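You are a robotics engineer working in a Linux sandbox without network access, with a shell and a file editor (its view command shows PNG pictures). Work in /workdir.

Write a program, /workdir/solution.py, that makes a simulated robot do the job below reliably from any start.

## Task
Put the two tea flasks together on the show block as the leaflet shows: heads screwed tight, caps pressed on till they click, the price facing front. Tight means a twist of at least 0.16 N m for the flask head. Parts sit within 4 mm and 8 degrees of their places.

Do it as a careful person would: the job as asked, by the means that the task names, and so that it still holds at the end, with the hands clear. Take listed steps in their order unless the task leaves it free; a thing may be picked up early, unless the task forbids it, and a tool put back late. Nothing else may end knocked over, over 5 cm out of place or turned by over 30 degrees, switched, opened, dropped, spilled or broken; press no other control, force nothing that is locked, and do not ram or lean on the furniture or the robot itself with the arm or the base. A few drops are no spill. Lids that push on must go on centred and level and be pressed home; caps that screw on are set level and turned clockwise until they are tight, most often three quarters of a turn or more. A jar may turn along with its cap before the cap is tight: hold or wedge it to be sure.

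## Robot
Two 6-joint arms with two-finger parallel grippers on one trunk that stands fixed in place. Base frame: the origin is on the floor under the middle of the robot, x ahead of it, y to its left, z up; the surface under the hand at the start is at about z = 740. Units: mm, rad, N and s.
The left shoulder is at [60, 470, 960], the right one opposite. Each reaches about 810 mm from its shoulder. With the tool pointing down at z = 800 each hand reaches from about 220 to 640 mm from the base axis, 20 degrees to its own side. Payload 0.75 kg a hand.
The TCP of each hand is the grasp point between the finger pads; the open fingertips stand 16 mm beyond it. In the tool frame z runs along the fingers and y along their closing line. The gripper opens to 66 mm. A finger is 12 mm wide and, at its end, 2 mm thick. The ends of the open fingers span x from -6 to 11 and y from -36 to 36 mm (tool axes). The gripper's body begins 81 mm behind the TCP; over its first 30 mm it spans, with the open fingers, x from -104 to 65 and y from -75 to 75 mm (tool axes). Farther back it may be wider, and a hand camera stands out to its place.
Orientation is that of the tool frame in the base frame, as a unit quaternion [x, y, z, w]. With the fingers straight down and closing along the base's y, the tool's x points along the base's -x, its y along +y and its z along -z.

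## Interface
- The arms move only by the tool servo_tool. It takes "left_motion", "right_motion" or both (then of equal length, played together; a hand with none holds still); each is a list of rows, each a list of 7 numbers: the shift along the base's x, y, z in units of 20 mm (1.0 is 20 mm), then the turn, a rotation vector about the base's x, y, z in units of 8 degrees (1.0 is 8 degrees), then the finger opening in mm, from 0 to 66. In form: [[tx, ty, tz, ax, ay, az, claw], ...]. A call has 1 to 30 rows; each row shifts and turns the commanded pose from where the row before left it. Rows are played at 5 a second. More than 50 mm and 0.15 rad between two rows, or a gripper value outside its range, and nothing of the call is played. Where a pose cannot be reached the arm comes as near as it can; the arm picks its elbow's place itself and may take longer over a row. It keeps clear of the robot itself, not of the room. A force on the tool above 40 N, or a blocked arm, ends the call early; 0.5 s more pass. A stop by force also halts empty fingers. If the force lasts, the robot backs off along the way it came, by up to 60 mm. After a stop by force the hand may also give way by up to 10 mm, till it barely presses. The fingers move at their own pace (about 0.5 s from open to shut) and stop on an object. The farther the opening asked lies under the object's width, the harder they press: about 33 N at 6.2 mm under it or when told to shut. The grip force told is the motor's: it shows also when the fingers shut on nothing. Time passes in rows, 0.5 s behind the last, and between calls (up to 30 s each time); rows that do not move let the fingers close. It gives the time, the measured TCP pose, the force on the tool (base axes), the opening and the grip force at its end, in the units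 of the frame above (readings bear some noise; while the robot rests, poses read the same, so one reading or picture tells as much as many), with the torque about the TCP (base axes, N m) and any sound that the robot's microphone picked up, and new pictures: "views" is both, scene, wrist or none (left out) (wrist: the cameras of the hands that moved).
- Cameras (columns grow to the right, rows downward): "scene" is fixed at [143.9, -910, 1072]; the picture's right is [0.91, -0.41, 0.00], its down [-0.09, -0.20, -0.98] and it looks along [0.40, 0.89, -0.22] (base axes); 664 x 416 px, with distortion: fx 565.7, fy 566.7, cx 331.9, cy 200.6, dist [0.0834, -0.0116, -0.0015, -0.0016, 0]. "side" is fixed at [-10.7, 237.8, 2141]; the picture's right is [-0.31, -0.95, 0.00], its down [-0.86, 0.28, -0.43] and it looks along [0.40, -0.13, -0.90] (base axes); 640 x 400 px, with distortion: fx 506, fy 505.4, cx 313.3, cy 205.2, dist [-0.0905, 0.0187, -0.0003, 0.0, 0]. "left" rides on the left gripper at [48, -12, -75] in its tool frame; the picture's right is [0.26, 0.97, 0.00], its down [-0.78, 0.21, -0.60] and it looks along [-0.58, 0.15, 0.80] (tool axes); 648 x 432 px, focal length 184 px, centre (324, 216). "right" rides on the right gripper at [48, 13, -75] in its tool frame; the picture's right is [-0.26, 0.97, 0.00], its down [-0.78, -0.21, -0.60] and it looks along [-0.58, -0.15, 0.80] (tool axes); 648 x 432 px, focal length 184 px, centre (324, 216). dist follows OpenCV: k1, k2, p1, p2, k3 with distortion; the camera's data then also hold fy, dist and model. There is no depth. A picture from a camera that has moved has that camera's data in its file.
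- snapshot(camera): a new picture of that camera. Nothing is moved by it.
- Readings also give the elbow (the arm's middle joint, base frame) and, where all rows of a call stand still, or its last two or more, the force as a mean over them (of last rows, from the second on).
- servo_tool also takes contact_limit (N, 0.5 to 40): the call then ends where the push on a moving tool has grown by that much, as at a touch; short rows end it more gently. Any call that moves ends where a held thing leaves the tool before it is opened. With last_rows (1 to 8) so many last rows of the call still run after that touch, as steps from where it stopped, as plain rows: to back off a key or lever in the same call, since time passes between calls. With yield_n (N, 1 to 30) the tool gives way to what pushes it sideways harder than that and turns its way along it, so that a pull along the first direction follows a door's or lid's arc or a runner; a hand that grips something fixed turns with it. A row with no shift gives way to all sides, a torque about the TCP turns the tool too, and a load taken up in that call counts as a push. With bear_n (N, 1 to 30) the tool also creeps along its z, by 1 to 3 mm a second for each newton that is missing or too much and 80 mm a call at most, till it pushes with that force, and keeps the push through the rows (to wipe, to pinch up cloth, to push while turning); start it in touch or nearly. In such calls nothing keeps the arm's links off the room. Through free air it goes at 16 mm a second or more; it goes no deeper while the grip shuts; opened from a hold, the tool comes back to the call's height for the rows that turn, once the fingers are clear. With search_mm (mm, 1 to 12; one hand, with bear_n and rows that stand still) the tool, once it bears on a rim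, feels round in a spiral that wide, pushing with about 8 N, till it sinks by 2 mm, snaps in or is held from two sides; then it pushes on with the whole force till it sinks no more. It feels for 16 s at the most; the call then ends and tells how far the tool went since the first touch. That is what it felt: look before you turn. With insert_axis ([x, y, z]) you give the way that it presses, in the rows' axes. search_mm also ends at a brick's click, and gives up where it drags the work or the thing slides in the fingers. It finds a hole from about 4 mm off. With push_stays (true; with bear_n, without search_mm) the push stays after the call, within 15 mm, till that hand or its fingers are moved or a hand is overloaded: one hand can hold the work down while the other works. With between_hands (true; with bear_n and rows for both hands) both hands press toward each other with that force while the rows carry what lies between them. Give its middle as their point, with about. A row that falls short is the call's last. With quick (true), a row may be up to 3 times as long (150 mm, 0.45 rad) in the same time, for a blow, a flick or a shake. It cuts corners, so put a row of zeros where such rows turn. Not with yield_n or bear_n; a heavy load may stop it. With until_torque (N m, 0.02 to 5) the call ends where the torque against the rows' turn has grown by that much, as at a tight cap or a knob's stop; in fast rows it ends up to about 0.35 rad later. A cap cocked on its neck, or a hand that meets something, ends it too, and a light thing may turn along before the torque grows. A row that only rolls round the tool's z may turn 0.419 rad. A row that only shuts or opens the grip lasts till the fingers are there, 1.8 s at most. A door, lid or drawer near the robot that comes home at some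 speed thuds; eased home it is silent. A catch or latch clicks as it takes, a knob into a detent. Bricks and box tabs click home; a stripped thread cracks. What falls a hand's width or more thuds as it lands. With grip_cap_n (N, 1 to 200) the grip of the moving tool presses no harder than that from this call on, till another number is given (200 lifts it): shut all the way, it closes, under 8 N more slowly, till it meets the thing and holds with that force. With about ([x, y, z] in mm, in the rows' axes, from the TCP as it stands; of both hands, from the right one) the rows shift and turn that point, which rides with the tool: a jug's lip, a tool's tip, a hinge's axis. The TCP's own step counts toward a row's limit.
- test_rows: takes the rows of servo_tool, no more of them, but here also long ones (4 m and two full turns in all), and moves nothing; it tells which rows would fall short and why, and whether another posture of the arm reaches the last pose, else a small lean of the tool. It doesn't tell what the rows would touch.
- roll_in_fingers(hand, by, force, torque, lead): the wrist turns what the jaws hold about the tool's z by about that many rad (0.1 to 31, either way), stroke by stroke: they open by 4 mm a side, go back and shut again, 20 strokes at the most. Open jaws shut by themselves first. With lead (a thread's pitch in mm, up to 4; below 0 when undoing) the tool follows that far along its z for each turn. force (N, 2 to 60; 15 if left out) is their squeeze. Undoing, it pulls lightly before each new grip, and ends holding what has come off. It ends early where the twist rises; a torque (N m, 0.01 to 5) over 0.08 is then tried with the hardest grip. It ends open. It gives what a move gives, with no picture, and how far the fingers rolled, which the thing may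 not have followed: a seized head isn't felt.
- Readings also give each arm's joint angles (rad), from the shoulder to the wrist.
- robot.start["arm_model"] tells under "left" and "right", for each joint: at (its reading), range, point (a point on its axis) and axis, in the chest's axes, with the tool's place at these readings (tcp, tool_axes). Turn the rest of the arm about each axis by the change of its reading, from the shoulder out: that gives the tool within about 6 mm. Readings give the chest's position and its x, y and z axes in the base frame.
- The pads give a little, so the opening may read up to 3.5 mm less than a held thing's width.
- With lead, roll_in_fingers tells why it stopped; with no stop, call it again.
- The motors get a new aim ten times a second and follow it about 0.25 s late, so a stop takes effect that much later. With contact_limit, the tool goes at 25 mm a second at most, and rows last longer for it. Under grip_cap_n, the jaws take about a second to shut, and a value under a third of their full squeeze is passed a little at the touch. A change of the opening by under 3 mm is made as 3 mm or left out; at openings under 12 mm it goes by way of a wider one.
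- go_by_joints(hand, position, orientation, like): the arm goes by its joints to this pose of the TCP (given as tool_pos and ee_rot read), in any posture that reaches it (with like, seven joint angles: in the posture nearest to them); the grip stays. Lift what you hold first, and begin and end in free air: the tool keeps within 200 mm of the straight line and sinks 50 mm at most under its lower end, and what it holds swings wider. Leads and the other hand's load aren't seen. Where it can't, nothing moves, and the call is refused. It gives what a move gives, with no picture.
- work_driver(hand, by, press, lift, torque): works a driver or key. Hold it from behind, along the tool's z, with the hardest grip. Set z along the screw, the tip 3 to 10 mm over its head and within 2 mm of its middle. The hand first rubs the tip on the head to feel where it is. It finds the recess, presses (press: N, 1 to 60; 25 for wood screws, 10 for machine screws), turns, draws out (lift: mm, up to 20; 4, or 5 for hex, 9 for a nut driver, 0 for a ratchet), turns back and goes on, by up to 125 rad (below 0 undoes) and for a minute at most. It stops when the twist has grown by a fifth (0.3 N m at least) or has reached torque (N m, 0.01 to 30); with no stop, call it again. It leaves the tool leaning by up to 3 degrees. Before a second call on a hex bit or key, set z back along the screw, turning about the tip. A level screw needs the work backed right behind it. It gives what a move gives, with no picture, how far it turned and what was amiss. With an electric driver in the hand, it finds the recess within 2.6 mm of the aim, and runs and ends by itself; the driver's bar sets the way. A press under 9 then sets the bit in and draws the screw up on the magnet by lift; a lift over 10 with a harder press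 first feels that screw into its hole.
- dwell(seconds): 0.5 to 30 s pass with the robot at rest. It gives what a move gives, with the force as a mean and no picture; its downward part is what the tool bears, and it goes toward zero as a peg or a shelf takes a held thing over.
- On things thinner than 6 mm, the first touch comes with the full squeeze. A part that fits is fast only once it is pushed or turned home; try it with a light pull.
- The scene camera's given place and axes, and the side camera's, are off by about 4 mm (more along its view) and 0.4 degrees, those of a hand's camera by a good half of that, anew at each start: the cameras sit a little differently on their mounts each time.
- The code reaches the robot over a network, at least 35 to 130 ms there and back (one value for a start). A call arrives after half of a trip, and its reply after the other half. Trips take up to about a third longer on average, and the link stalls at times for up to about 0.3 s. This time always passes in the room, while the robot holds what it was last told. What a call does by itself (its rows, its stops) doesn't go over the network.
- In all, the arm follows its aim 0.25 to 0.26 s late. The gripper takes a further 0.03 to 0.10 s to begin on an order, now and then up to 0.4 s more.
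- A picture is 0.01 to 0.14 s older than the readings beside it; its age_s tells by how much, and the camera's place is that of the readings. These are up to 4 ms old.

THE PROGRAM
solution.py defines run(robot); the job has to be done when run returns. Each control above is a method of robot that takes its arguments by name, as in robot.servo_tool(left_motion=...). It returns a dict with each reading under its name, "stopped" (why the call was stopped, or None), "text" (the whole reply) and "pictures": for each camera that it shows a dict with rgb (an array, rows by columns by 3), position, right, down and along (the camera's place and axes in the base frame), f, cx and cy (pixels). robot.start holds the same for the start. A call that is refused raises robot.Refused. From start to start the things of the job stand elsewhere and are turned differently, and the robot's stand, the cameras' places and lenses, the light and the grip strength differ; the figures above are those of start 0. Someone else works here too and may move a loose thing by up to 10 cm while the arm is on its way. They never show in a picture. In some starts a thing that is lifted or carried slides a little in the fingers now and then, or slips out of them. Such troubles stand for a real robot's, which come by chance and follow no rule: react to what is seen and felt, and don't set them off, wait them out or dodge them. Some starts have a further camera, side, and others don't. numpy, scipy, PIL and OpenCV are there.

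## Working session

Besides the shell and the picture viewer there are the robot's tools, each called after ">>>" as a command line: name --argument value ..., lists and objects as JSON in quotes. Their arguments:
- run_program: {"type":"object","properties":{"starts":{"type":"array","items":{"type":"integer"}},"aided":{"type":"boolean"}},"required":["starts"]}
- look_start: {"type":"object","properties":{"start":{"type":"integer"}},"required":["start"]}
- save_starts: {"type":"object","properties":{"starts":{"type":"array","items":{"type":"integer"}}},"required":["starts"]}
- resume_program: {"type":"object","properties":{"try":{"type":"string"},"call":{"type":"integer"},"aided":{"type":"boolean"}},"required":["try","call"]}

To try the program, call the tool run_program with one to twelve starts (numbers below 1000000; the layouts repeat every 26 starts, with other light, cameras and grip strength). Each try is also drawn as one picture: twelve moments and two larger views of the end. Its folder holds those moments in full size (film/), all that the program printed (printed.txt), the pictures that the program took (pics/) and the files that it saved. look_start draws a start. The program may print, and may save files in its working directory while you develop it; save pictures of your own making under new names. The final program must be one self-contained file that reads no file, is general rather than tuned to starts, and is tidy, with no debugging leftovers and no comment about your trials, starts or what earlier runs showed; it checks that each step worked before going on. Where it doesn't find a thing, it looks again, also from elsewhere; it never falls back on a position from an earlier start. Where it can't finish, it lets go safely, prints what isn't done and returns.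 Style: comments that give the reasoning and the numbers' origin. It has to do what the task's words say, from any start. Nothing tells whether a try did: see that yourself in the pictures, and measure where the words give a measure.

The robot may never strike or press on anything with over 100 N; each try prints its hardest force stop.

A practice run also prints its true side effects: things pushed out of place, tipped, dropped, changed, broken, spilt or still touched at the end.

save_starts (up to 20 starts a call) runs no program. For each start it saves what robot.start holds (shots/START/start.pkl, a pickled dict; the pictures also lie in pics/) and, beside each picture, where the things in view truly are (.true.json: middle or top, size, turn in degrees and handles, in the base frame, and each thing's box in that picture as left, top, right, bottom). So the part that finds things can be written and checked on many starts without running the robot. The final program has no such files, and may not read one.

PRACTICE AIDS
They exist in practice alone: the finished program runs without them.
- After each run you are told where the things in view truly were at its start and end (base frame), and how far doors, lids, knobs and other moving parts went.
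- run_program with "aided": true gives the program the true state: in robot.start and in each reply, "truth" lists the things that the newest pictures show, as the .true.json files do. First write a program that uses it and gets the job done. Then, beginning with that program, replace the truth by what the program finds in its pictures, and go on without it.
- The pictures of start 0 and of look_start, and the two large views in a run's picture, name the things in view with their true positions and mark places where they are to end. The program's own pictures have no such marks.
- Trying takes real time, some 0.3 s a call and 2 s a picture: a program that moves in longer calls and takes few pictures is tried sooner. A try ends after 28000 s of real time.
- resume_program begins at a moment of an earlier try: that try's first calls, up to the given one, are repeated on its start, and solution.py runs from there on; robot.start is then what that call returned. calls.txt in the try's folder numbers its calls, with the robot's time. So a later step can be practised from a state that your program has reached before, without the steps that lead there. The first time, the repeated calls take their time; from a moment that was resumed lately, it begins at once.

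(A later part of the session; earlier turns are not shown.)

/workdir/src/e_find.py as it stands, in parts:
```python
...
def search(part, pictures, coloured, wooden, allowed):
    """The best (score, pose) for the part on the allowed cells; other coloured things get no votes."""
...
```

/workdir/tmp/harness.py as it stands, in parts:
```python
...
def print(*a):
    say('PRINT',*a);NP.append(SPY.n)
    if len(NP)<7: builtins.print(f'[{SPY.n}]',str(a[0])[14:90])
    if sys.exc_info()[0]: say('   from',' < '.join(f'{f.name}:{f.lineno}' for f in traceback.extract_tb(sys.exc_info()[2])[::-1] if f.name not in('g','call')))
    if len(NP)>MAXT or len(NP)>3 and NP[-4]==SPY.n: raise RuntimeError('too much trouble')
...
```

```bash
cd /workdir && cat > tmp/strokes.py <<'EOF'
import re,sys,glob
for run in sys.argv[1:]:
    out=[];print('##',run)
    for l in open(glob.glob(f'/workdir/runs/{run}*/dev.txt')[0]):
        m=re.search(r'\[(\d+) .*stroke (-?\d+) press (\d+) -> (\S+) proofs (\d)',l)
        if m: out.append(f'|{m[2]}p{m[3]}P{m[5]}')
        m=re.search(r'rest \w+ head .*z(\d+)',l)
        if m and out: out.append(f'z{m[1][1:]}')
        m=re.search(r'loop (\w+) (\S+)/.*yaw (\S+)/(\S+)',l)
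        if m: out.append(f'{m[4]}'+(f'({int(m[3])-int(m[4]):+d},{m[2][1:]})' if m[1]=='True' else '(?)'))
        if '==' in l and out: print(' '.join(out));out=[]
        if 'stance' in l or 'head placed' in l: print(l.strip()[:110])
EOF
python3 tmp/strokes.py 027_start27 027_start36 | cut -c1-2200
```

```text
## 027_start27
[169 311s]  stance (array([ 80. , -40.3,  60. ]), array([ -8.9,   9.6,  11.2, -12.8,  -7. ,  10.2]))
|-63p0P0 88(-6,.58) |-8p0P0 96(+2,.48) |8p0P0 89(-9,.52) |-10p0P0 99(+5,.49) |14p0P0 86(+1,.49)
[339 576s] == left head placed [] pics 97
[339 576s]  stance (array([ 80. , -40.3,  60. ]), array([ -8.9,   9.4,  11.3, -12.8,  -7. ,  10.3]))
[339 576s]  stance (array([ 80. , -40.3,  26. ]), array([-7.9,  8.5, 13.3, -6.8, -4.8,  5.6]))
|60p8P0 z87 85(+21,.46) |26p24P0 z87 83(-1,.61) |26p24P1 z87 82(+13,.39) |26p24P1 z87 81(+14,.41) |26p24P1 z87 80(+51,.38) |40p2P2 z87 44(-5,.57) |60p2P2 z87 -9(?) |60p2P2 z87 -67(+186,.50) |28p2P2 z87 -94(?) |60p2P2 z87 -153(+10,.55) |60p2P2 z87 150(+2,.62) |60p2P2 z87 91(+6,.51) |6p2P2 z87 86(-7,.57) |60p2P2 z87 27(-4,.60) |60p2P2 z87 -33(?) |60p2P2 z86 -69(?) |60p2P2 z86 -129(?) |60p2P2 z86 171(-350,.62) |60p2P2 z86 111(-6,.59) |14p2P2 z86 99(-11,.54)
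[591 947s] == right head placed [] pics 127
[591 947s]  stance (array([40. , 33.8, 60. ]), array([ 4.7,  7.6, 10.6,  5.6,  8.6, -9.5]))
[591 947s]  stance (array([40. , 33.8, 26. ]), array([ 5.3,  6.9, 11.8,  3.2,  6.6, -5.1]))
|60p8P0 z87 -93(+1,.66) |60p8P0 z87 -101(+0,.70) |60p8P0 z87 -104(+0,.71) |60p8P0 z86 -107(+0,.72) |60p8P0 z86 -111(+0,.74) |60p8P0 z85 -115(+1,.71) |60p8P0 z85 -118(+2,.73) |60p8P0 z84 -120(+0,.73) |60p8P0 z84 -122(+1,.72) |60p8P0 z84 -170(+0,.69) |26p24P0 z84 176(+0,.68) |26p24P0 z83 154(+0,.63) |26p24P1 z83 128(+0,.70) |60p2P2 z83 68(+0,.61) |60p2P2 z84 8(?) |60p2P2 z84 -52(?) |60p2P2 z83 -111(+1,.74) |60p2P2 z84 -172(-1,.62) |60p2P2 z83 128(-1,.74) |60p2P2 z83 68(-2,.55) |60p2P2 z83 8(?) |60p2P2 z83 -52(?) |60p2P2 z83 -111(+2,.73) |60p2P2 z84 -170(-1,.63) |60p2P2 z83 131(-3,.72) |60p2P2 z83 70(-2,.62) |60p2P2 z83 10(?) |60p2P2 z83 -50(?) |60p2P2 z84 -109(+3,.70) |60p2P2 z83 -168(-1,.62) |60p2P2 z83 132(-2,.72) |60p2P2 z83 73(-2,.63) |60p2P2 z83 13(?) |60p2P2 z83 -48(?) |60p2P2 z83 -110(+1,.74) |60p2P2 z83 -169(-1,.64) |60p2P2 z84 131(-2,.72) |60p2P2 z83 72(+1,.68) |60p2P2 z83 13(?) |60p2P2 z84 -47(?) |60p2P2 z83 -106(+4,.70) |60p2P2 z83 -165(+1,.63) |60p2P2 z83 136(-1,.73) |60p2P2 z84 76(-2,.63) |60p2P2 z83 17(?) |60p2P2 z83 -43(?) |60p2P2 z83 -102(+3,.74) |60p2P2 z83 -161(+0,.73) |60p2P2 z83 139(+0,.71) |60p2P2 z83 79(-1,.70)
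[1010 1638s] == right head placed [] pics 178
[1010 1638s]  stance (array([40. , 33.6, 60. ]), array([ 4.6,  7.5, 10.8,  5.8,  8.4, -9.7]))
[1010 1638s]  stance (array([35. , 33.6, 26. ]), array([ 5.4,  7.3, 10.9,  2.4,  7.8, -4.3]))
|60p2P2 z83 20(?) |60p2P2 z83 -39(?) |60p2P2 z83 -99(+2,.72) |60p2P2 z83 -159(+0,.71) |60p2P2 z83 140(+0,.69) |60p2P2 z83 81(+0,.73) |60p2P2 z83 21(?) |60p2P2 z83 -39(?) |60p2P2 z83 -99(+2,.72) |60p2P2 z83 -158(-1,.70) |60p2P2 z83 142(-1,.70) |60p2P2 z83 82(+0,.73) |60p2P2 z83 24(?) |60p2P2 z83 -34(?) |60p2P2 z83 -94(+2,.69)
## 027_start36
[149 276s]  stance (array([ 75. , -40.9,  42. ]), array([ -8.6,   8.8,  12.4, -10.9,  -5.4,   9.3]))
|42p0P0 -136(+3,.63) |42p0P0 -178(+356,.59) |42p0P0 140(+1,.62) |42p0P0 98(+3,.59) |11p0P0 87(+6,.60)
[215 384s]  stance (array([40. , 34.3, 60. ]), array([ 4.9,  7.4, 11.2,  5.5,  7.7, -9.8]))
|9p0P0 -89(+1,.61)
[344 652s] == left head placed [] pics 108
[344 652s]  stance (array([ 80. , -41.3,  60. ]), array([ -9.2,   9.5,  11.4, -12.1,  -7.5,  10. ]))
[344 652s]  stance (array([ 80. , -41.3,  26. ]), array([-8.2,  8.5, 13.4, -6.2, -5.2,  5.4]))
|60p8P0 z87 84(-55,.61) |26p24P0 z87 84(-33,.61) |26p24P1 z87 83(-31,.61) |26p24P1 z87 82(-28,.61) |26p24P1 z87 81(-32,.61) |26p24P1 z86 79(-28,.60) |26p24P1 z86 78(-26,.61) |26p24P1 z86 78(-29,.59) |26p24P1 z86 78(-24,.61) |26p24P1 z86 77(-36,.55) |26p24P1 z85 76(-23,.58) |26p24P1 z85 75(-24,.60) |26p24P1 z85 73(-21,.60) |26p24P1 z85 73(-22,.62) |26p24P1 z85 72(-30,.62) |26p24P1 z84 71(-23,.62) |26p24P1 z84 69(-21,.61) |26p24P1 z84 68(-22,.61) |26p24P1 z84 67(-33,.60) |26p24P1 z84 58(-22,.59) |26p24P1 z84 35(-6,.56) |26p24P1 z84 12(+0,.52) |26p24P1 z83 -9(?) |60p8P1 z83 -69(+181,.41) |26p24P1 z83 -95(?) |60p8P1 z83 -155(+10,.59) |26p24P1 z83 -178(+6,.60) |60p2P2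 z83 121(-1,.40) |29p2P2 z83 94(+4,.64) |7p2P2 z83 86(-12,.54) |60p2P2 z83 26(-2,.55) |60p2P2 z83 -35(?) |60p2P2 z83 -96(?) |60p2P2 z83 -157(+8,.64) |60p2P2 z83 142(-4,.62) |47p2P2 z83 93(+3,.57) |5p2P2 z83 89(-41,.65) |60p2P2 z83 29(-2,.60) |60p2P2 z83 -32(?) |60p2P2 z83 -92(+216,.38) |33p2P2 z83 -126(+3,.66) |60p2P2 z83 174(-342,.61) |60p2P2 z83 114(-1,.43) |22p2P2 z83 91(-7,.66) |60p2P2 z83 32(-21,.55) |60p2P2 z83 -28(?) |60p2P2 z83 -87(?) |60p2P2 z83 -148(+1,.61) |60p2P2 z83 151(-314,.54) |60p2P2 z83 90(+0,.58)
[790 1359s] == left head placed [] pics 159
[790 1359s]  stance (array([ 80. , -41.3,  60. ]), array([ -9.2,   9.6,  11.4, -12. ,  -7.5,   9.9]))
[790 1359s]  stance (array([ 80. , -41.3,  26. ]), array([-8.2,  8.6, 13.3, -6.1, -5.3,  5.3]))
[816 1401s] == right head placed [] pics 168
[816 1401s]  stance (array([40. , 34.3, 60. ]), array([ 4.8,  7.2, 11.3,  5.4,  7.8, -9.8]))
[816 1401s]  stance (array([35. , 34.3, 26. ]), array([ 5.6,  7. , 11.4,  2. ,  7.2, -4.3]))
|60p8P0 z87 -90(+1,.53) |60p8P0 z87 -92(+1,.55) |60p8P0 z86 -94(+2,.55) |60p8P0 z86 -146(+0,.62) |26p24P0 z86 -146(+0,.67) |26p24P0 z86 -147(+0,.67) |26p24P0 z85 -147(+0,.54) |26p24P0 z85 -150(+1,.66) |26p24P0 z85 -150(+0,.66) |26p24P0 z85 -150(+0,.66) |26p24P0 z85 -151(+0,.59) |26p24P0 z84 -152(+1,.62) |26p24P0 z84 -153(+1,.51) |26p24P0 z84 -155(+0,.60) |26p24P0 z84 -156(+0,.51) |26p24P0 z84 -162(+1,.54) |26p24P0 z84 -179(+2,.64) |26p24P0 z84 156(+1,.65) |26p24P1 z84 130(+0,.66) |60p2P2 z84 69(+0,.54) |60p2P2 z84 9(?) |60p2P2 z84 -51(?) |60p2P2 z84 -111(+5,.64) |60p2P2 z84 -171(+1,.64) |60p2P2 z84 130(-2,.64) |60p2P2 z84 70(-3,.54) |60p2P2 z84 11(?) |60p2P2 z84 -49(?) |60p2P2 z84 -108(+2,.67) |60p2P2 z84 -168(+0,.51) |60p2P2 z84 133(-3,.65) |60p2P2 z84 74(-2,.49) |60p2P2 z84 16(?) |60p2P2 z84 -43(?)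 |60p2P2 z84 -102(+4,.52) |60p2P2 z84 -163(+0,.43) |60p2P2 z84 138(-3,.62) |60p2P2 z84 78(-1,.54) |60p2P2 z84 19(?) |60p2P2 z84 -41(?) |60p2P2 z84 -100(+6,.53) |60p2P2 z84 -159(+0,.41) |60p2P2 z84 142(-3,.64) |60p2P2 z84 82(-3,.53) |60p2P2 z84 23(?) |60p2P2 z84 -36(?) |60p2P2 z84 -95(+6,.51)
```

```bash
cd /workdir && awk '/== left strainer/{f=1} f' runs/027_start26/dev.txt | head -48 | cut -c1-150; echo; awk '/== right strainer/{f=1} f' runs/027_start41/dev.txt | head -34 | cut -c1-150
```

```text
[227 385s] == left strainer  [] pics 66
[228 390s]  plan left left strainer to [ 15.1  60.6 850.4] tilt 35 world tilt 35 az -40 [-1.2  5.4 18.4 -9.   3.9 14.5]
[230 394s]  rest left strainer True 0.72/1 e-t [-0.  -0.1 -0.6] tilt 0/0 z748
[236 401s]   settle 6 [ 1.1 -1.8  0.4] [-0.7 -0.3 -0.6]
[238 403s]  rest left strainer True 0.75/1 e-t [ 0.1 -0.1 -0.5] tilt 0/0 z748
[245 412s]   settle 6 [ 1.3 -1.3  1.5] [-0.7 -0.9  0. ]
[248 417s]  held  0.80/1 gap 39.4 pad [-1.8 -0.  46.6] e-t [ 0.2  0.1 -1.1] tilt 1/1 z801
[248 417s] == left strainer  ['left'] pics 69
[250 424s]  held  0.80/1 gap 39.4 pad [-1.6  0.1 46.7] e-t [ 0.2  0.8 -0.8] tilt 1/1 z917
[250 424s]  rest left flask True 0.62/1 e-t [ 0.7 -0.3 -1.5] tilt 0/0 z764
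[252 426s]  held  0.80/1 gap 39.4 pad [-1.7  0.1 46.7] e-t [ 0.1  0.3 -1.4] tilt 0/0 z899
[252 426s]  rest left flask True 0.61/1 e-t [ 0.9 -0.3 -1.8] tilt 0/0 z764
[257 432s]   settle 5 [ 0.2 -0.6 -0.1] [-0.3  0.   0.1]
[258 432s]  held  0.80/1 gap 39.4 pad [-1.7  0.1 46.7] e-t [ 0.2  0.8 -1. ] tilt 0/0 z899
[258 432s]  rest left flask True 0.61/1 e-t [ 1.  -0.3 -2. ] tilt 0/0 z764
[260 434s]  held  0.79/1 gap 39.4 pad [-1.1  0.2 46.4] e-t [-0.2  1.2 -0.5] tilt 1/0 z885
[262 439s]  held  0.78/1 gap 39.4 pad [-0.9  0.2 46.4] e-t [-0.9  1.3 -1.4] tilt 1/1 z857
[264 440s]  held  0.76/1 gap 39.4 pad [-0.9  0.2 46.3] e-t [-0.6  1.  -1.1] tilt 1/1 z857
[264 440s] PRINT Trying again: the left strainer does not go in.
[264 440s]    from insert:102 < advance:292 < work:331
[265 443s] == left strainer  ['left'] pics 75
[267 444s]  held  0.79/1 gap 39.4 pad [-1.6  0.1 46.6] e-t [ 0.3  0.7 -1.9] tilt 0/0 z920
[267 444s]  rest left flask True 0.59/1 e-t [ 0.9 -0.2 -2. ] tilt 0/0 z764
[269 447s]  held  0.78/1 gap 39.4 pad [-1.8  0.1 46.7] e-t [ 0.2  0.9 -1.8] tilt 0/0 z897
[269 447s]  rest left flask True 0.64/1 e-t [ 1.1 -0.3 -2.1] tilt 0/0 z764
[275 458s]   settle 6 [-0.1 -0.6  2.8] [0.  0.1 0.2]
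[276 458s]  held  0.79/1 gap 39.4 pad [-1.7  0.1 46.7] e-t [ 0.5  0.9 -1.3] tilt 0/0 z896
[276 458s]  rest left flask True 0.65/1 e-t [ 1.3 -0.4 -2.3] tilt 0/0 z764
[278 460s]  held  0.76/1 gap 39.4 pad [-1.   0.2 46.4] e-t [-0.4  1.1 -0.5] tilt 0/1 z888
[280 461s]  held  0.80/1 gap 39.4 pad [-1.   0.2 46.4] e-t [-0.6  1.3 -1.1] tilt 1/2 z887
[280 461s] PRINT Trying again: the left strainer does not go in.
[280 461s]    from insert:102 < advance:292 < work:331
[281 464s] == left strainer  ['left'] pics 80
[283 466s]  held  0.77/1 gap 39.4 pad [-1.6  0.1 46.6] e-t [ 0.2  1.2 -1.2] tilt 1/1 z917
[283 466s]  rest left flask True 0.60/1 e-t [ 0.6 -0.4 -2.4] tilt 0/0 z764
[285 468s]  held  0.79/1 gap 39.4 pad [-1.6  0.1 46.7] e-t [-0.3  0.9 -1.1] tilt 0/1 z900
[285 468s]  rest left flask True 0.64/1 e-t [ 0.6 -0.5 -2.4] tilt 0/0 z764
[287 470s]  held  0.79/1 gap 39.4 pad [-1.1  0.2 46.4] e-t [-0.6  0.9 -1.5] tilt 0/1 z885
[289 474s]  held  0.77/1 gap 39.4 pad [-1.   0.1 46.4] e-t [-0.9  0.9 -1.3] tilt 1/1 z857
[291 476s]  held  0.72/1 gap 39.4 pad [-0.7  0.2 46.2] e-t [-0.7  0.9 -0.9] tilt 1/1 z858
[291 476s] PRINT Trying again: the left strainer does not go in.
[291 476s]    from insert:102 < advance:292 < work:331
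[292 479s] == left strainer  ['left'] pics 85
[294 480s]  held  0.76/1 gap 39.4 pad [-1.6  0.1 46.5] e-t [-0.4  0.7 -2. ] tilt 1/1 z919
[294 480s]  rest left flask True 0.58/1 e-t [ 1.4  0.4 -2.5] tilt 1/0 z764
[296 482s]  held  0.78/1 gap 38.9 pad [-0.7  0.1 46.8] e-t [-0.1  0.6 -1.6] tilt 1/1 z898
[296 482s]  rest left flask True 0.61/1 e-t [ 1.8  0.1 -2.7] tilt 1/0 z764
[297 485s]   settle 1 [-0.3  0.4  0.9] [-0.1  0.2  0.3]

[295 517s] == right strainer  [] pics 90
[296 522s]  plan right right strainer to [ 15.6 -61.  850.8] tilt 40 world tilt 40 az -70 [ 5.3 10.2  9.2 -7.  13.8 19.1]
[298 528s]  rest right strainer True 0.80/1 e-t [-0.8  0.7  0.2] tilt 0/0 z748
[304 540s]   settle 6 [-0.6  1.5  2.2] [ 0.2 -0.1 -0.2]
[306 542s]  rest right strainer True 0.81/1 e-t [-0.8  0.6  0.2] tilt 0/0 z748
[313 556s]   settle 6 [-2.   0.4  0.1] [ 0.   0.4 -0.3]
[316 562s]  held  0.80/1 gap 38.8 pad [ 0.8 -0.1 47.4] e-t [-1.   0.7 -0.2] tilt 2/2 z803
[316 562s] == right strainer  ['right'] pics 93
[319 573s]  held  0.81/1 gap 38.8 pad [ 1.  -0.2 47.3] e-t [-1.7 -1.1  0.7] tilt 1/0 z921
[319 573s]  rest right flask True 0.44/12 e-t [-1.5 -1.9 -0.5] tilt 0/0 z764
[321 576s]  held  0.82/1 gap 38.8 pad [ 1.  -0.2 47.3] e-t [-1.5 -1.7  0.2] tilt 0/0 z897
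[321 576s]  rest right flask True 0.58/1 e-t [-0.8 -1.  -0.5] tilt 1/0 z764
[322 577s]   settle 1 [ 0.2 -0.2  0.3] [-0.3  0.3 -0.4]
[323 577s]  held  0.83/1 gap 38.8 pad [ 1.  -0.2 47.3] e-t [-1.9 -1.4 -0.3] tilt 0/0 z898
[323 577s]  rest right flask True 0.60/1 e-t [-0.6 -0.9 -0.8] tilt 1/0 z764
[325 579s]  held  0.82/1 gap 38.8 pad [ 1.5 -0.3 47.2] e-t [-2.2 -2.1  0.7] tilt 0/0 z884
[327 584s]  held  0.81/1 gap 38.8 pad [ 1.7 -0.3 47.1] e-t [-2.1 -1.5 -0.3] tilt 0/0 z857
[329 585s]  held  0.82/1 gap 38.6 pad [ 1.7 -0.3 47.1] e-t [-2.4 -2.1  0. ] tilt 0/1 z857
[329 585s] PRINT Trying again: the right strainer does not go in.
[329 585s]    from insert:102 < advance:292 < work:331
[330 588s] == right strainer  ['right'] pics 99
[332 589s]  held  0.80/1 gap 38.6 pad [ 1.1 -0.2 47.3] e-t [-2.3 -1.5 -0.4] tilt 0/0 z917
[332 589s]  rest right flask True 0.42/12 e-t [-1.5 -2.3 -0.3] tilt 1/0 z764
[334 592s]  held  0.82/1 gap 38.6 pad [ 1.  -0.2 47.3] e-t [-2.1 -2.  -0.4] tilt 0/0 z899
[334 592s]  rest right flask True 0.58/1 e-t [-0.9 -1.  -0.4] tilt 1/0 z764
[336 594s]  held  0.82/1 gap 38.6 pad [ 1.5 -0.2 47.2] e-t [-2.  -2.2  0.4] tilt 1/0 z884
[338 598s]  held  0.82/1 gap 38.6 pad [ 1.7 -0.2 47.1] e-t [-1.9 -1.6 -0.3] tilt 0/0 z857
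[340 600s]  held  0.82/1 gap 38.6 pad [ 1.6 -0.2 47.1] e-t [-2.4 -2.1 -0.3] tilt 0/0 z857
[340 600s] PRINT Trying again: the right strainer does not go in.
[340 600s]    from insert:102 < advance:292 < work:331
[341 603s] == right strainer  ['right'] pics 104
[343 604s]  held  0.81/1 gap 38.6 pad [ 1.2 -0.2 47.2] e-t [-1.4 -2.  -0.1] tilt 1/2 z917
[343 604s]  rest right flask True 0.44/12 e-t [-1.6 -2.3 -0.2] tilt 1/0 z764
[345 607s]  held  0.81/1 gap 38.6 pad [ 1.1 -0.2 47.3] e-t [-1.3 -2.2 -0.4] tilt 0/0 z899
```

```bash
cd /workdir && awk '/^\[369 /{f=1} f' runs/027_start41/dev.txt | head -60 | cut -c1-170; cat runs/027_start41/calls.txt | sed -n 368,395p | cut -c1-120
```

```text
[369 638s]  held  0.78/1 gap 38.6 pad [ 1.8 -0.3 46.9] e-t [-2.4 -1.9 -0.6] tilt 3/2 z857
[369 638s] PRINT Trying again: the right strainer does not go in.
[369 638s]    from insert:102 < advance:292 < work:331
[370 641s] == right strainer  ['right'] pics 117
[372 642s]  held  0.82/1 gap 38.6 pad [ 1.3 -0.2 47.1] e-t [-2.  -2.2 -0.3] tilt 0/1 z918
[372 642s]  rest right flask False 0.33/12 e-t [ -8.6  -5.1 -23. ] tilt 1/3 z784
[373 642s]  rest right flask True 0.69/0 e-t [ -8.6  -5.1 -23. ] tilt 1/3 z784
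[375 645s]  held  0.81/1 gap 38.8 pad [ 1.1 -0.1 47. ] e-t [-1.1 -1.9 -0. ] tilt 4/4 z909
[375 645s]  rest right flask True 0.36/12 e-t [ -8.3  -1.6 -22.3] tilt 1/4 z783
[381 660s]   settle 6 [1.5 0.3 3. ] [ 0.1 -0.5 -0.4]
[382 660s]  held  0.73/1 gap 38.6 pad [ 2.  -0.2 46.4] e-t [-1.9 -2.2 -0.2] tilt 6/6 z893
[382 660s]  rest right flask False 0.32/12 e-t [ -7.3  -4.6 -23.3] tilt 1/3 z784
[383 660s]  rest right flask True 0.72/0 e-t [ -7.3  -4.6 -23.3] tilt 1/3 z784
[383 660s] PRINT Trying again: the right arm cannot go that way.
[383 660s]    from sure:297 < settle:321 < insert:91 < advance:292 < work:331
[384 664s] == right strainer  ['right'] pics 122
[387 673s]  held  0.84/1 gap 38.6 pad [ 1.4 -0.1 46.7] e-t [-0.3 -0.8 -0.3] tilt 2/1 z775
[390 680s] == right strainer  [] pics 123
[390 680s]  plan right right strainer to [ 16.4 -57.2 850.3] tilt 45 world tilt 45 az 20 [ 3.   4.1 22.3 -1.4 -3.2  0.6]
[392 686s]  rest right strainer True 0.82/1 e-t [-0.9 -1.9 -1. ] tilt 0/0 z748
[393 687s]   settle 1 [ 0.6 -1.   0.7] [ 0.5 -0.3 -0.2]
[395 689s]  rest right strainer True 0.79/1 e-t [-1.  -2.  -1.2] tilt 0/0 z748
[399 697s]  held  0.83/1 gap 39.8 pad [ 0.1 -0.1 48. ] e-t [-1.2 -2.1 -1.3] tilt 0/0 z800
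[399 697s] == right strainer  ['right'] pics 126
[401 703s]  held  0.79/1 gap 39.8 pad [ 0.  -0.1 48. ] e-t [-1.4 -2.1 -0.6] tilt 0/1 z916
[401 703s]  rest right flask False 0.00/12 e-t [  -0.3 -118.6   -1.3] tilt 1/0 z764
[402 703s]  rest right flask True 0.74/0 e-t [  -0.3 -118.6   -1.3] tilt 1/0 z764
[404 706s]  held  0.79/1 gap 39.8 pad [ 0.1 -0.1 48. ] e-t [-1.7 -2.2 -0.2] tilt 1/1 z894
[404 706s]  rest right flask False 0.04/12 e-t [  -0.3 -118.6   -1.3] tilt 1/0 z764
[405 706s]  rest right flask True 0.74/0 e-t [  -0.3 -118.6   -1.3] tilt 1/0 z764
[411 717s]   settle 6 [0.4 1.6 2.3] [ 0.6 -0.   0. ]
[412 717s]  held  0.79/1 gap 39.8 pad [ 0.1 -0.1 48. ] e-t [-1.6 -1.9 -0.5] tilt 1/1 z895
[412 717s]  rest right flask False 0.00/12 e-t [  -0.3 -118.6   -1.3] tilt 1/0 z764
[413 717s]  rest right flask True 0.74/0 e-t [  -0.3 -118.6   -1.3] tilt 1/0 z764
[419 728s]   settle 6 [ 0.2 -0.3  2.4] [-0.1 -0.1  0. ]
[420 728s]  held  0.78/1 gap 39.8 pad [ 0.1 -0.1 48. ] e-t [-1.5 -1.8 -0.2] tilt 0/1 z896
[420 728s]  rest right flask False 0.00/12 e-t [  -0.3 -118.6   -1.3] tilt 1/0 z764
[421 728s]  rest right flask True 0.74/0 e-t [  -0.3 -118.6   -1.3] tilt 1/0 z764
[423 731s]  held  0.78/1 gap 39.8 pad [ 0.5 -0.2 48. ] e-t [-2.8 -1.8 -0.5] tilt 1/0 z886
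[425 735s]  held  0.77/1 gap 39.8 pad [ 0.5 -0.1 48. ] e-t [-2.5 -2.2 -0.6] tilt 0/0 z855
[426 737s]    ! servo_tool None [('heard', 'thud')]
[428 739s]  seated right strainer False 0.29/12 (array([ 1.6,  5. , -0.3]), np.float64(1.9)) bo(1,0 z760 y-179 t0) st(-5,1 z756 y100 t54)
[428 739s] PRINT Trying again: the right strainer does not sit right.
[428 739s]    from insert:106 < advance:292 < work:331
[432 748s] == right strainer  [] pics 137
[434 749s]  seated right strainer False 0.00/12 False bo(1,0 z760 y-179 t0) st(-5,1 z756 y100 t54)
[434 749s]  spot right strainer False 0.42/74 
[436 753s]  seated right strainer False 0.00/12 False bo(1,0 z760 y-179 t0) st(-5,1 z756 y100 t54)
[436 753s]  spot right strainer False 0.42/50 
[438 758s]  seated right strainer False 0.38/12 (array([-0.6, -0.8, -1.8]), np.float64(1.6)) bo(1,0 z760 y-179 t0) st(-5,1 z756 y100 t54)
[438 758s]  spot right strainer False 0.40/148 
[440 767s]  seated right strainer False 0.00/12 False bo(1,0 z760 y-179 t0) st(-5,1 z756 y100 t54)
[440 767s]  spot right strainer False 0.36/136 
[442 777s]  seated right strainer False 0.00/12 False bo(1,0 z760 y-179 t0) st(-5,1 z756 y100 t54)
[442 777s]  spot right strainer False 0.36/148 
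[444 788s]  seated right strainer False 0.00/12 False bo(1,0 z760 y-179 t0) st(-5,1 z756 y100 t54)
[444 788s]  spot right strainer False 0.36/112 
[446 799s]  seated right strainer False 0.33/12 (array([ 0.4, -0.1, -0. ]), np.float64(0.8)) bo(1,0 z760 y-179 t0) st(-5,1 z756 y100 t54)
[446 799s]  spot right strainer True 0.56/100 e-t [ 247.4  447.5 -120.7] tilt 82/0 z852
[446 799s] == right strainer  [] pics 144
368 637.5 s servo_tool
369 637.6 s snapshot
370 640.6 s servo_tool
371 642.1 s servo_tool
372 642.2 s snapshot
373 642.5 s snapshot
374 644.7 s servo_tool
375 644.8 s snapshot
376 647.9 s servo_tool
377 651.1 s servo_tool
378 654.7 s servo_tool
379 657.9 s servo_tool
380 659.1 s servo_tool
381 660.3 s servo_tool
382 660.4 s snapshot
383 660.7 s snapshot
384 663.8 s servo_tool
385 670.6 s servo_tool
386 673.4 s servo_tool
387 673.5 s snapshot
388 676.5 s servo_tool
389 677.5 s servo_tool
390 679.6 s servo_tool
391 685.8 s servo_tool
392 685.9 s snapshot
393 687.2 s servo_tool
394 689.4 s servo_tool
395 689.5 s snapshot
```

View /workdir/runs/027_start41/film.png

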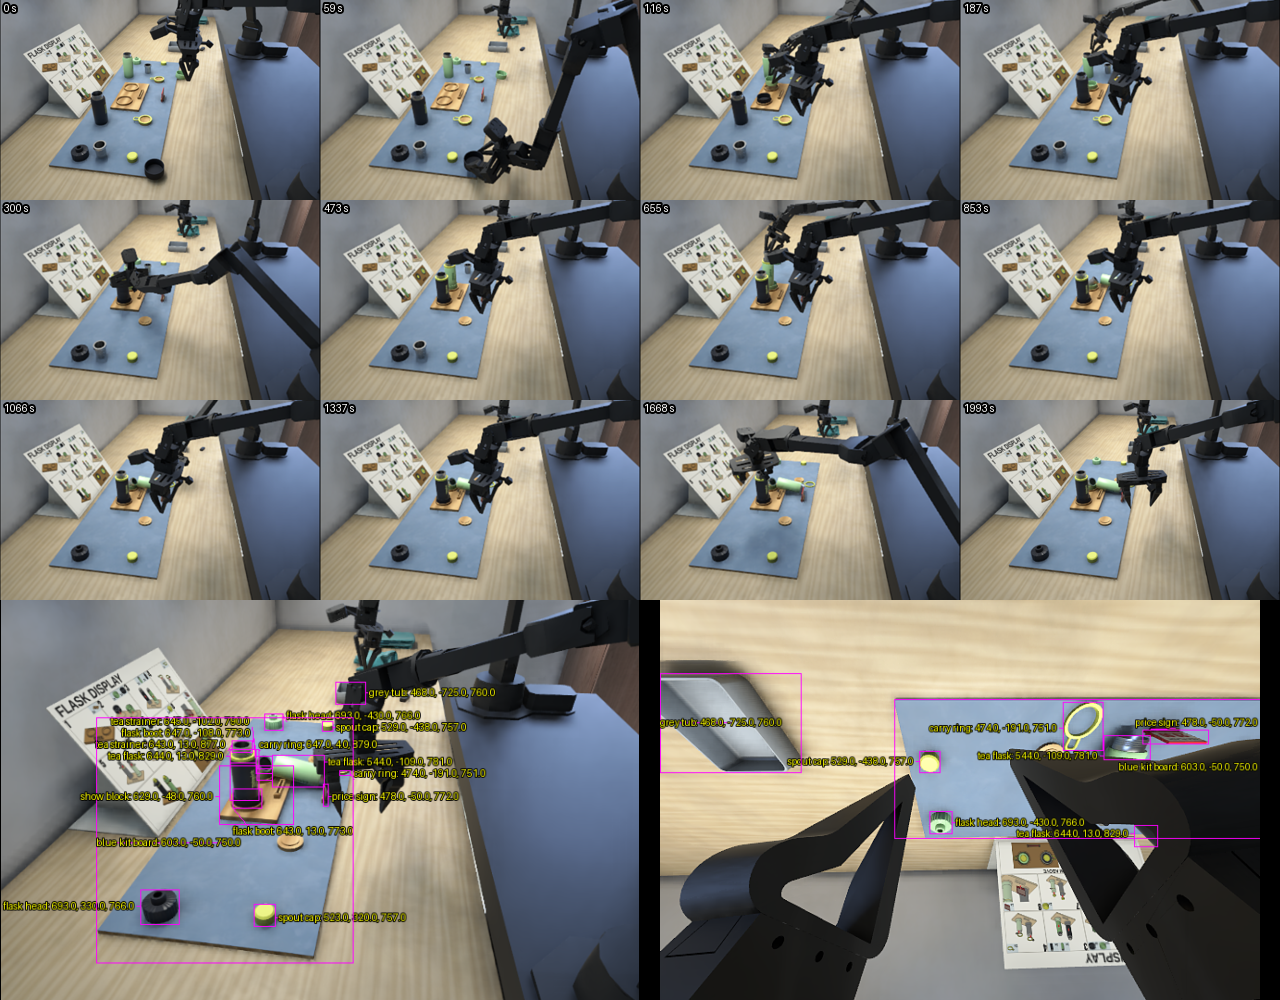

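```bash
cd /workdir && awk '/== left cap/{f=1} f' runs/027_start36/dev.txt | grep -v "look 0" | cut -c1-150 | head -110 | awk 'NR<24 || NR>44'
```

```text
[1283 2125s] == left cap  [] pics 216
[1284 2129s]  plan left left cap to [ 15.4  60.  908.9] tilt 45 world tilt 45 az -20 [-3.2  5.1 23.   1.  -4.5 -0.2]
[1286 2136s]  rest left cap True 0.79/1 e-t [-0.4 -0.1 -0.8] tilt 0/0 z748
[1287 2138s]   settle 1 [ 0.1 -0.7  0.3] [-0.5  0.9 -0.8]
[1289 2140s]  rest left cap True 0.80/1 e-t [ 0.2  0.2 -0.8] tilt 0/0 z748
[1293 2147s]   settle 3 [-0.8  0.6 -0.7] [ 0.1 -0.2  0.1]
[1296 2150s]  held  0.81/1 gap 33.1 pad [ 2.4 -0.  12.8] e-t [ 1.3  1.2 -2.5] tilt 0/1 z777
[1296 2150s] == left cap  ['left'] pics 219
[1299 2159s]  held  0.75/1 gap 33.1 pad [ 2.5 -0.  12.9] e-t [ 0.5  0.4 -1.5] tilt 1/0 z940
[1299 2159s]  rest left head True 0.74/1 e-t [-0.1  0.6 -1.2] tilt 0/0 z883
[1301 2161s]  held  0.75/1 gap 33.1 pad [ 2.5  0.  12.8] e-t [ 0.3  0.9 -1.2] tilt 1/1 z933
[1301 2161s]  rest left head True 0.73/1 e-t [-0.4  0.6 -0.9] tilt 0/0 z883
[1306 2173s]   settle 5 [ 0.6 -0.   2.2] [-0.1 -0.   0.1]
[1307 2173s]  held  0.73/1 gap 33.1 pad [ 2.8  0.  12.8] e-t [ 0.2  0.7 -2. ] tilt 0/0 z924
[1307 2173s]  rest left head True 0.70/1 e-t [-0.1  0.5 -1. ] tilt 0/0 z883
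[1309 2175s]  held  0.78/1 gap 33.1 pad [ 3.5  0.2 12.6] e-t [ 0.6  0.4 -1.4] tilt 1/0 z912
[1311 2176s]  held  0.80/1 gap 33.1 pad [ 3.1  0.1 12.7] e-t [ 0.7  0.8 -1.4] tilt 1/0 z910
[1314 2180s]  seated left cap True 0.80/1 (array([ 0. , -0.8, -0.4]), np.float64(0.9)) bo(-2,-4 z760 y178 t0) fl(-2,-3 z764 y91 t0) st(-2,-3 z852 y110
[1314 2180s] == left cap placed [] pics 225
[1316 2181s]  rest left cap True 0.77/1 e-t [ 0.2 -0.2 -1. ] tilt 0/0 z910
[1323 2191s]    ! servo_tool None [('heard', 'snap')]
[1325 2194s] == right cap  [] pics 226
[1326 2199s]  plan right right cap to [ 13.9 -59.7 910.4] tilt 40 world tilt 40 az 10 [ 0.9  4.5 23.6 -2.  -3.9  0.6]
[1367 2269s] == price sign  [] pics 237
[1370 2276s]  block 0.88 [ 0.3 -3.9  0. ] -0.6045288622739063 [(array([ -1.5,  -4. , 760. ]), -91.0)]
[1371 2280s]  plan right price sign to [-43.9  -3.5 760. ] tilt 25 world tilt 25 az -0 [ 9.9  7.7 13.8 -5.6  7.9 13. ]
[1373 2285s]  rest price sign True 0.76/1 e-t [ 2.   0.7 -3.4] tilt 1/0 yaw 0/-90 z748
[1375 2288s]   settle 2 [1.3 0.6 1.8] [-0.2 -0.2 -0.7]
[1377 2290s]  rest price sign True 0.84/1 e-t [ 2.9 -0.  -4.2] tilt 1/0 yaw 0/-90 z748
[1380 2294s]   settle 2 [-0.2  0.6  0.6] [ 0.4 -0.1 -0. ]
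[1383 2298s]  held  0.80/1 gap 57.5 pad [-1.1 -0.5 36.4] e-t [ 3.6  0.5 -5.1] tilt 3/0 yaw 0/-90 z772
[1383 2298s] == price sign  ['right'] pics 241
[1385 2300s]  held  0.79/1 gap 57.5 pad [-0.5 -0.8 35.9] e-t [ 3.   2.1 -3.3] tilt 0/2 yaw -0/-90 z800
[1387 2302s]  held  0.80/1 gap 57.5 pad [-0.9 -0.7 36.2] e-t [ 2.9  1.3 -2.7] tilt 1/2 yaw -1/-90 z780
[1393 2317s]   settle 6 [-0.8  0.2  0.2] [ 0.4 -0.  -0.3]
[1394 2317s]  held  0.81/1 gap 57.5 pad [-0.9 -0.8 36.2] e-t [ 3.4  1.5 -3.3] tilt 1/2 yaw -0/-90 z780
[1400 2329s]   settle 6 [0.4 1.2 2.3] [ 0.2  0.1 -0.4]
[1401 2329s]  held  0.76/1 gap 57.5 pad [-1.  -0.7 36.6] e-t [ 2.5  0.9 -3.9] tilt 3/2 yaw -1/-90 z778
[1404 2334s]   settle 3 [ 0.2 -0.2  1.1] [ 0.2  0.  -0.3]
[1406 2337s]  held  0.76/1 gap 57.5 pad [-1.1 -0.8 36.2] e-t [ 3.3  1.3 -3. ] tilt 3/1 yaw -0/-89 z769
[1408 2338s]  held  0.78/1 gap 57.5 pad [-0.9 -1.  36. ] e-t [ 3.4  1.4 -3. ] tilt 3/1 yaw -0/-89 z768
[1408 2338s] PRINT Trying again: the price sign does not go in.
[1408 2338s]    from insert:102 < advance:292 < work:331
[1409 2340s] == price sign  ['right'] pics 247
[1411 2341s]  held  0.80/1 gap 57.5 pad [-0.8 -1.1 35.8] e-t [ 3.   1.3 -2.6] tilt 2/4 yaw -0/-90 z796
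[1413 2344s]  held  0.76/1 gap 57.5 pad [-1.3 -0.8 36.5] e-t [ 2.7  1.5 -3.2] tilt 4/2 yaw -1/-90 z777
[1419 2355s]   settle 6 [2.1 3.3 4.6] [ 1.3 -0.5 -0.1]
[1420 2355s]  held  0.75/1 gap 57.5 pad [-1.4 -0.9 36.5] e-t [ 2.8  0.9 -3.7] tilt 1/1 yaw -1/-89 z775
[1424 2362s]   settle 4 [-0.2 -0.2  2.6] [-0.3 -0.  -0.6]
[1425 2362s]  held  0.77/1 gap 57.5 pad [-1.3 -1.1 36.5] e-t [ 2.8  1.7 -2.9] tilt 1/2 yaw 0/-88 z777
[1427 2364s]  held  0.74/1 gap 57.5 pad [-0.9 -1.2 35.7] e-t [ 3.1  1.4 -3.1] tilt 1/1 yaw -0/-88 z769
[1429 2366s]  held  0.76/1 gap 57.5 pad [-0.8 -1.3 35.1] e-t [ 3.1  1.8 -1.9] tilt 3/3 yaw -0/-89 z769
[1429 2366s] PRINT Trying again: the price sign does not go in.
[1429 2366s]    from insert:102 < advance:292 < work:331
[1430 2368s] == price sign  ['right'] pics 253
[1432 2369s]  held  0.81/1 gap 57.4 pad [-0.8 -1.4 35.4] e-t [ 2.2  1.5 -2.7] tilt 3/5 yaw 0/-89 z799
[1434 2372s]  held  0.76/1 gap 57.4 pad [-1.1 -1.1 35.4] e-t [ 2.4  1.3 -2.8] tilt 0/3 yaw 0/-89 z778
[1440 2381s]   settle 6 [0.1 1.3 2.7] [ 0.4 -0.1 -0.3]
[1441 2381s]  held  0.71/1 gap 57.4 pad [-1.4 -1.  35.9] e-t [ 1.7  1.4 -3. ] tilt 4/3 yaw -1/-90 z776
[1442 2384s]   settle 1 [-0.2 -0.4 -0. ] [ 0.3  0.  -0.3]
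[1443 2384s]  held  0.77/1 gap 57.4 pad [-1.2 -1.1 35.4] e-t [ 3.1  1.1 -2.5] tilt 4/2 yaw 0/-89 z780
[1446 2390s]   settle 3 [-0.2  0.3  2.4] [ 0.2  0.  -0.5]
[1448 2392s]  held  0.77/1 gap 57.4 pad [-1.1 -1.2 35.4] e-t [ 3.   1.3 -2.5] tilt 1/2 yaw -0/-89 z769
[1450 2393s]  held  0.76/1 gap 57.4 pad [-0.9 -1.3 35.1] e-t [ 3.2  1.5 -2.3] tilt 3/2 yaw -0/-89 z769
[1450 2393s] PRINT Trying again: the price sign does not go in.
[1450 2393s]    from insert:102 < advance:292 < work:331
[1451 2396s] == price sign  ['right'] pics 259
[1453 2397s]  held  0.80/1 gap 57.4 pad [-0.9 -1.3 35.3] e-t [ 1.9  1.2 -2.9] tilt 3/5 yaw 0/-89 z797
[1455 2399s]  held  0.80/1 gap 57.4 pad [-1.  -1.2 35.4] e-t [ 2.6  0.9 -2.8] tilt 0/3 yaw 0/-89 z779
[1460 2407s]   settle 5 [0.5 0.1 2. ] [ 0.2  0.3 -0.8]
[1461 2407s]  held  0.78/1 gap 57.4 pad [-0.9 -1.2 35.3] e-t [ 3.3  1.6 -2. ] tilt 0/2 yaw 0/-89 z777
[1463 2410s]  held  0.77/1 gap 57.4 pad [-0.8 -1.2 35. ] e-t [ 2.6  1.4 -2.1] tilt 4/1 yaw -0/-89 z768
[1465 2411s]  held  0.72/1 gap 57.4 pad [-0.6 -1.1 34.4] e-t [ 3.2  0.7 -1.8] tilt 3/2 yaw 0/-90 z768
[1465 2411s] PRINT Trying again: the price sign does not go in.
[1465 2411s]    from insert:102 < advance:292 < work:331
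[1466 2414s] == price sign  ['right'] pics 264
[1468 2415s]  held  0.80/1 gap 57.4 pad [-0.6 -1.2 34.7] e-t [ 3.2  1.7 -2.8] tilt 2/4 yaw -0/-90 z798
[1470 2417s]  held  0.68/1 gap 57.4 pad [-1.  -1.  35.2] e-t [ 2.3  1.1 -2.6] tilt 5/3 yaw -1/-90 z777
[1476 2429s]   settle 6 [-0.8  1.1  1.7] [ 0.4  0.7 -0.3]
[1477 2429s]  held  0.63/6 gap 57.4 pad [-2.3 -0.9 36.6] e-t [ 2.6  1.5 -4.5] tilt 3/3 yaw -1/-90 z778
[1483 2440s]   settle 6 [-0.1  1.2  2.5] [ 0.4 -0.1 -0.3]
[1484 2440s]  held  0.68/1 gap 57.4 pad [-2.7 -0.8 36.7] e-t [ 3.3  0.8 -3.9] tilt 1/5 yaw -0/-89 z778
[1487 2446s]   settle 3 [-0.1 -0.2  0.9] [ 0.1 -0.4 -0.6]
[1489 2449s]  held  0.67/1 gap 57.4 pad [-1.7 -0.9 35.3] e-t [ 3.5  1.  -2.9] tilt 4/6 yaw 1/-88 z770
[1491 2450s]  held  0.66/1 gap 57.4 pad [-1.3 -1.1 34.8] e-t [ 2.9  1.6 -2.7] tilt 4/4 yaw 0/-88 z769
[1491 2450s] PRINT Trying again: the price sign does not go in.
[1491 2450s]    from insert:102 < advance:292 < work:331
[1492 2452s] == price sign  ['right'] pics 270
[1494 2454s]  held  0.75/1 gap 57.4 pad [-0.5 -1.4 34.3] e-t [ 2.7  1.7 -1.7] tilt 3/1 yaw 0/-89 z799
```

```bash
cd /workdir && awk '/== right strainer/{f=1} /== left head/{f=0} f' runs/027_start36/dev.txt | cut -c1-150 | head -50; echo; sed -n 14,30p runs/027_start27/dev.txt | cut -c1-150; echo;  awk '/^\[6[0-9] /{f=1} f' runs/027_start26/dev.txt | head -22 | cut -c1-170
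```

```text
[256 465s] == right strainer  [] pics 80
[257 470s] PRINT Trying again: the right strainer cannot be taken where it lies.
[257 470s]    from fetch:63 < advance:299 < work:331
[257 470s] == right strainer  [] pics 80
[259 478s]  seated right strainer False 0.00/12 False bo(1,-2 z760 y-44 t0) fl(1,-3 z764 y-136 t0) ri(1,-15 z876 y-89 t0)
[259 478s]  spot right strainer True 0.60/136 e-t [42.1  2.5 -0. ] tilt 88/85 z728
[259 478s] == right strainer  [] pics 81
[259 478s] PRINT Trying again: the right strainer cannot be taken where it lies.
[259 478s]    from fetch:63 < advance:299 < work:331
[259 478s] == right strainer  [] pics 81
[261 483s]  seated right strainer False 0.00/12 False bo(1,-2 z760 y-44 t0) fl(1,-3 z764 y-136 t0) ri(1,-15 z876 y-89 t0)
[261 483s]  spot right strainer True 0.58/125 e-t [-14.7  -4.4   4.5] tilt 85/85 z728
[261 483s] == right strainer  [] pics 82
[261 483s]  plan right right strainer to [-285.   -40.   756.2] tilt 120 world tilt 36 az 3 [ 2.2 11.7  7.   0.4  6.3  1.4]
[261 483s]  plan right right strainer to [ 16.5 -61.6 849.9] tilt 45 world tilt 41 az 0 [ 7.6 11.   9.1  4.2 16.7  6.5]
[263 492s]  rest right strainer True 0.60/12 e-t [-5.   0.4  0.9] tilt 85/85 z728
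[263 492s] == right strainer  [] pics 83
[263 492s]  plan right right strainer to [-272.5  -61.7  756.2] tilt 130 world tilt 46 az -4 [ 2.7 11.5  8.5 -3.6  3.6  6.4]
[263 492s]  plan right right strainer to [ 16.5 -61.6 849.9] tilt 70 world tilt 16 az 60 [10.   9.3 11.1 -0.5 13.8 -0.6]
[265 497s]  rest right strainer True 0.64/3 e-t [ 0.5  1.5 -0.9] tilt 87/85 z728
[267 503s]   settle 2 [-0.1  0.8  1.1] [0.3 0.  0.3]
[269 506s]  rest right strainer True 0.64/1 e-t [ 1.   0.9 -1.1] tilt 86/85 z728
[274 512s]   settle 4 [-0.2 -0.4  0.4] [-0.4  0.3 -0.4]
[277 518s]  held  0.65/6 gap 32.3 pad [-0.6  0.2 13.6] e-t [ 2.4  1.6 -2.2] tilt 86/86 z775
[280 532s]  held raised 0.29/92 gap 32.3 pad [-0.6  0.2 13.6] e-t [1.  0.3 0.1] tilt 85/85 z755
[283 540s] == right strainer  [] pics 87
[283 540s]  plan right right strainer to [ 16.5 -61.6 849.9] tilt 70 world tilt 16 az 60 [10.1  9.2 11.2 -0.5 13.6 -0.6]
[286 550s]  rest right strainer True 0.62/3 e-t [ 1.3 -0.2  0.5] tilt 85/84 z728
[288 555s]   settle 2 [0.9 0.9 0.8] [ 0.3 -0.  -0.1]
[290 557s]  rest right strainer True 0.58/12 e-t [ 1.4 -1.3  0.3] tilt 85/84 z728
[294 565s]  held  0.68/1 gap 38.5 pad [ 1.8 -0.3 46.9] e-t [ 1.4 -1.3 -0.7] tilt 84/85 z785
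[294 565s] == right strainer  ['right'] pics 90
[297 577s]   look 0.00 [0. 0. 0.]
[297 577s]  held  0.70/1 gap 38.5 pad [ 1.8 -0.4 46.9] e-t [ 2.6 -1.  -0.4] tilt 1/1 z913
[297 577s]  rest right flask False 0.32/12 e-t [-0.4  1.1 -1.7] tilt 0/0 z764
[298 577s]  rest right flask True 0.75/0 e-t [-0.4  1.1 -1.7] tilt 0/0 z764
[300 579s]   look 0.00 [0. 0. 0.]
[300 579s]  held  0.69/1 gap 38.5 pad [ 2.  -0.3 47.1] e-t [ 2.2 -1.8 -0. ] tilt 0/1 z898
[300 579s]  rest right flask True 0.36/12 e-t [-0.1 -2.1 -2.2] tilt 1/0 z764
[301 581s]   settle 1 [-0.1  0.7  1.5] [ 0.6 -0.3  0.5]
[302 581s]   look 0.00 [0. 0. 0.]
[302 581s]  held  0.68/1 gap 38.5 pad [ 2.1 -0.4 47.2] e-t [ 1.6 -2.  -0.1] tilt 1/2 z896
[302 581s]  rest right flask True 0.36/12 e-t [ 0.5 -1.5 -2.6] tilt 1/0 z764
[308 588s]   settle 6 [-0.6  1.1  0.5] [0.2 0.3 0.5]
[309 588s]   look 0.00 [0. 0. 0.]
[309 588s]  held  0.69/1 gap 38.5 pad [ 1.9 -0.3 47.1] e-t [ 2.6 -1.9 -0.5] tilt 0/1 z896
[309 588s]  rest right flask True 0.38/12 e-t [ 0.4 -2.1 -2.1] tilt 1/0 z764
[311 591s]  held  0.69/1 gap 38.6 pad [ 1.3 -0.3 46.9] e-t [ 2.3 -0.  -1.5] tilt 1/1 z883
[313 595s]  held  0.60/6 gap 38.6 pad [ 0.8 -0.  46.7] e-t [ 2.   0.5 -1.6] tilt 1/1 z856
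[316 599s]  seated right strainer True 0.67/5 (array([0.4, 3.6, 0.6]), np.float64(0.8)) bo(1,-2 z760 y-44 t0) fl(1,-3 z764 y-136 t0) st(1,-2 z852 y-15

[20 38s] == left boot  [] pics 8
[20 38s]  plan left left boot to [ 15.6  60.1 760. ] tilt 45 world tilt 45 az -30 [-6.   4.3 23.9 -1.5 -4.3  0.8]
[22 52s]  rest left boot True 0.77/1 e-t [ 2.4  0.8 -1.9] tilt 0/0 z748
[24 56s]   settle 2 [-1.1 -0.2  1. ] [-0.  -0.3 -0.4]
[26 58s]  rest left boot True 0.53/12 e-t [ 0.7 -1.8 -0.8] tilt 1/4 z747
[30 64s]   settle 3 [0.2 0.9 1.6] [-0.   0.4 -0.1]
[31 68s] PRINT Trying again: the fingers shut without the left boot.
[31 68s]    from pick:169 < fetch:48 < advance:299 < work:331
[34 78s] == left boot  [] pics 10
[36 79s]  seated left boot False 0.00/12 False 
[36 79s]  spot left boot True 0.64/2 e-t [ 0.5 -1.1 -2.3] tilt 9/8 z738
[36 79s] == left boot  [] pics 11
[36 79s]  plan left left boot to [ 15.6  60.1 760. ] tilt 45 world tilt 36 az -169 [-4.8  7.7 15.4 -4.3 14.  26.8]
[39 89s]  rest left boot True 0.76/1 e-t [-0.7 -1.6 -0.7] tilt 8/8 z738
[41 91s]   settle 2 [0.2 0.1 1.9] [ 0.1  0.7 -0.3]
[43 93s]  rest left boot True 0.75/1 e-t [-0.3 -2.2 -0. ] tilt 9/8 z738
[49 100s]   settle 5 [0.7 0.2 1.6] [-0.2 -0.5  0.3]

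[61 95s]  seated left boot True 0.72/1 (array([ 0.5,  0.2, -1. ]), np.float64(0.1)) bo(1,-0 z760 y-103 t0)
[61 95s] == right boot  [] pics 18
[62 101s]  plan right right boot to [ 15.6 -60.1 760. ] tilt 40 world tilt 40 az 50 [10.1  4.9 22.3  1.6 -2.9 -2.1]
[64 107s]  rest right boot True 0.77/1 e-t [ 1.7 -0.8 -0.3] tilt 0/0 z740
[65 110s]   settle 1 [-0.4  0.9  0.7] [0.2 0.2 0.1]
[67 112s]  rest right boot True 0.76/1 e-t [ 2.3 -1.6 -0. ] tilt 0/0 z740
[69 114s]   settle 1 [-0.9 -0.1 -0.1] [ 0.1 -0.1 -0.1]
[72 118s]  held  0.69/1 gap 57.7 pad [ 0.1 -0.  21.4] e-t [ 2.9 -2.5 -1.1] tilt 0/0 z767
[72 118s] == right boot  ['right'] pics 21
[73 124s]    ! servo_tool stopped in row 18 (right hand): the held thing left the tool; the commanded pose is now the measured one []
[73 124s] PRINT Trying again: the right arm stopped: stopped in row 18 (right hand): the held thing left the tool; the commanded pose is now the measured one.
[73 124s]    from servo:267 < play:256 < travel:180 < hover:193 < insert:69 < advance:292 < work:331
[77 133s] == right boot  [] pics 21
[79 134s]  seated right boot False 0.00/12 False 
[79 134s]  spot right boot True 0.60/37 e-t [ 1.   0.7 -0.2] tilt 0/0 z748
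[79 134s] == right boot  [] pics 22
[79 134s]  plan right right boot to [ 15.6 -60.1 760. ] tilt 30 world tilt 30 az 70 [ 8.8  6.7 16.8  4.5  3.4 -9. ]
[81 141s]  rest right boot True 0.78/1 e-t [ 0.8 -0.7 -0.4] tilt 0/0 z748
[84 146s]   settle 3 [0.  0.3 1.1] [-0.3 -0.2  0.1]
[86 148s]  rest right boot True 0.75/1 e-t [ 1.  -0.4 -0.6] tilt 0/0 z748
[90 153s]  held  0.70/1 gap 58.3 pad [ 1.2 -0.1 21.4] e-t [ 0.4 -0.6 -0.6] tilt 0/1 z764
[90 153s] == right boot  ['right'] pics 25
```

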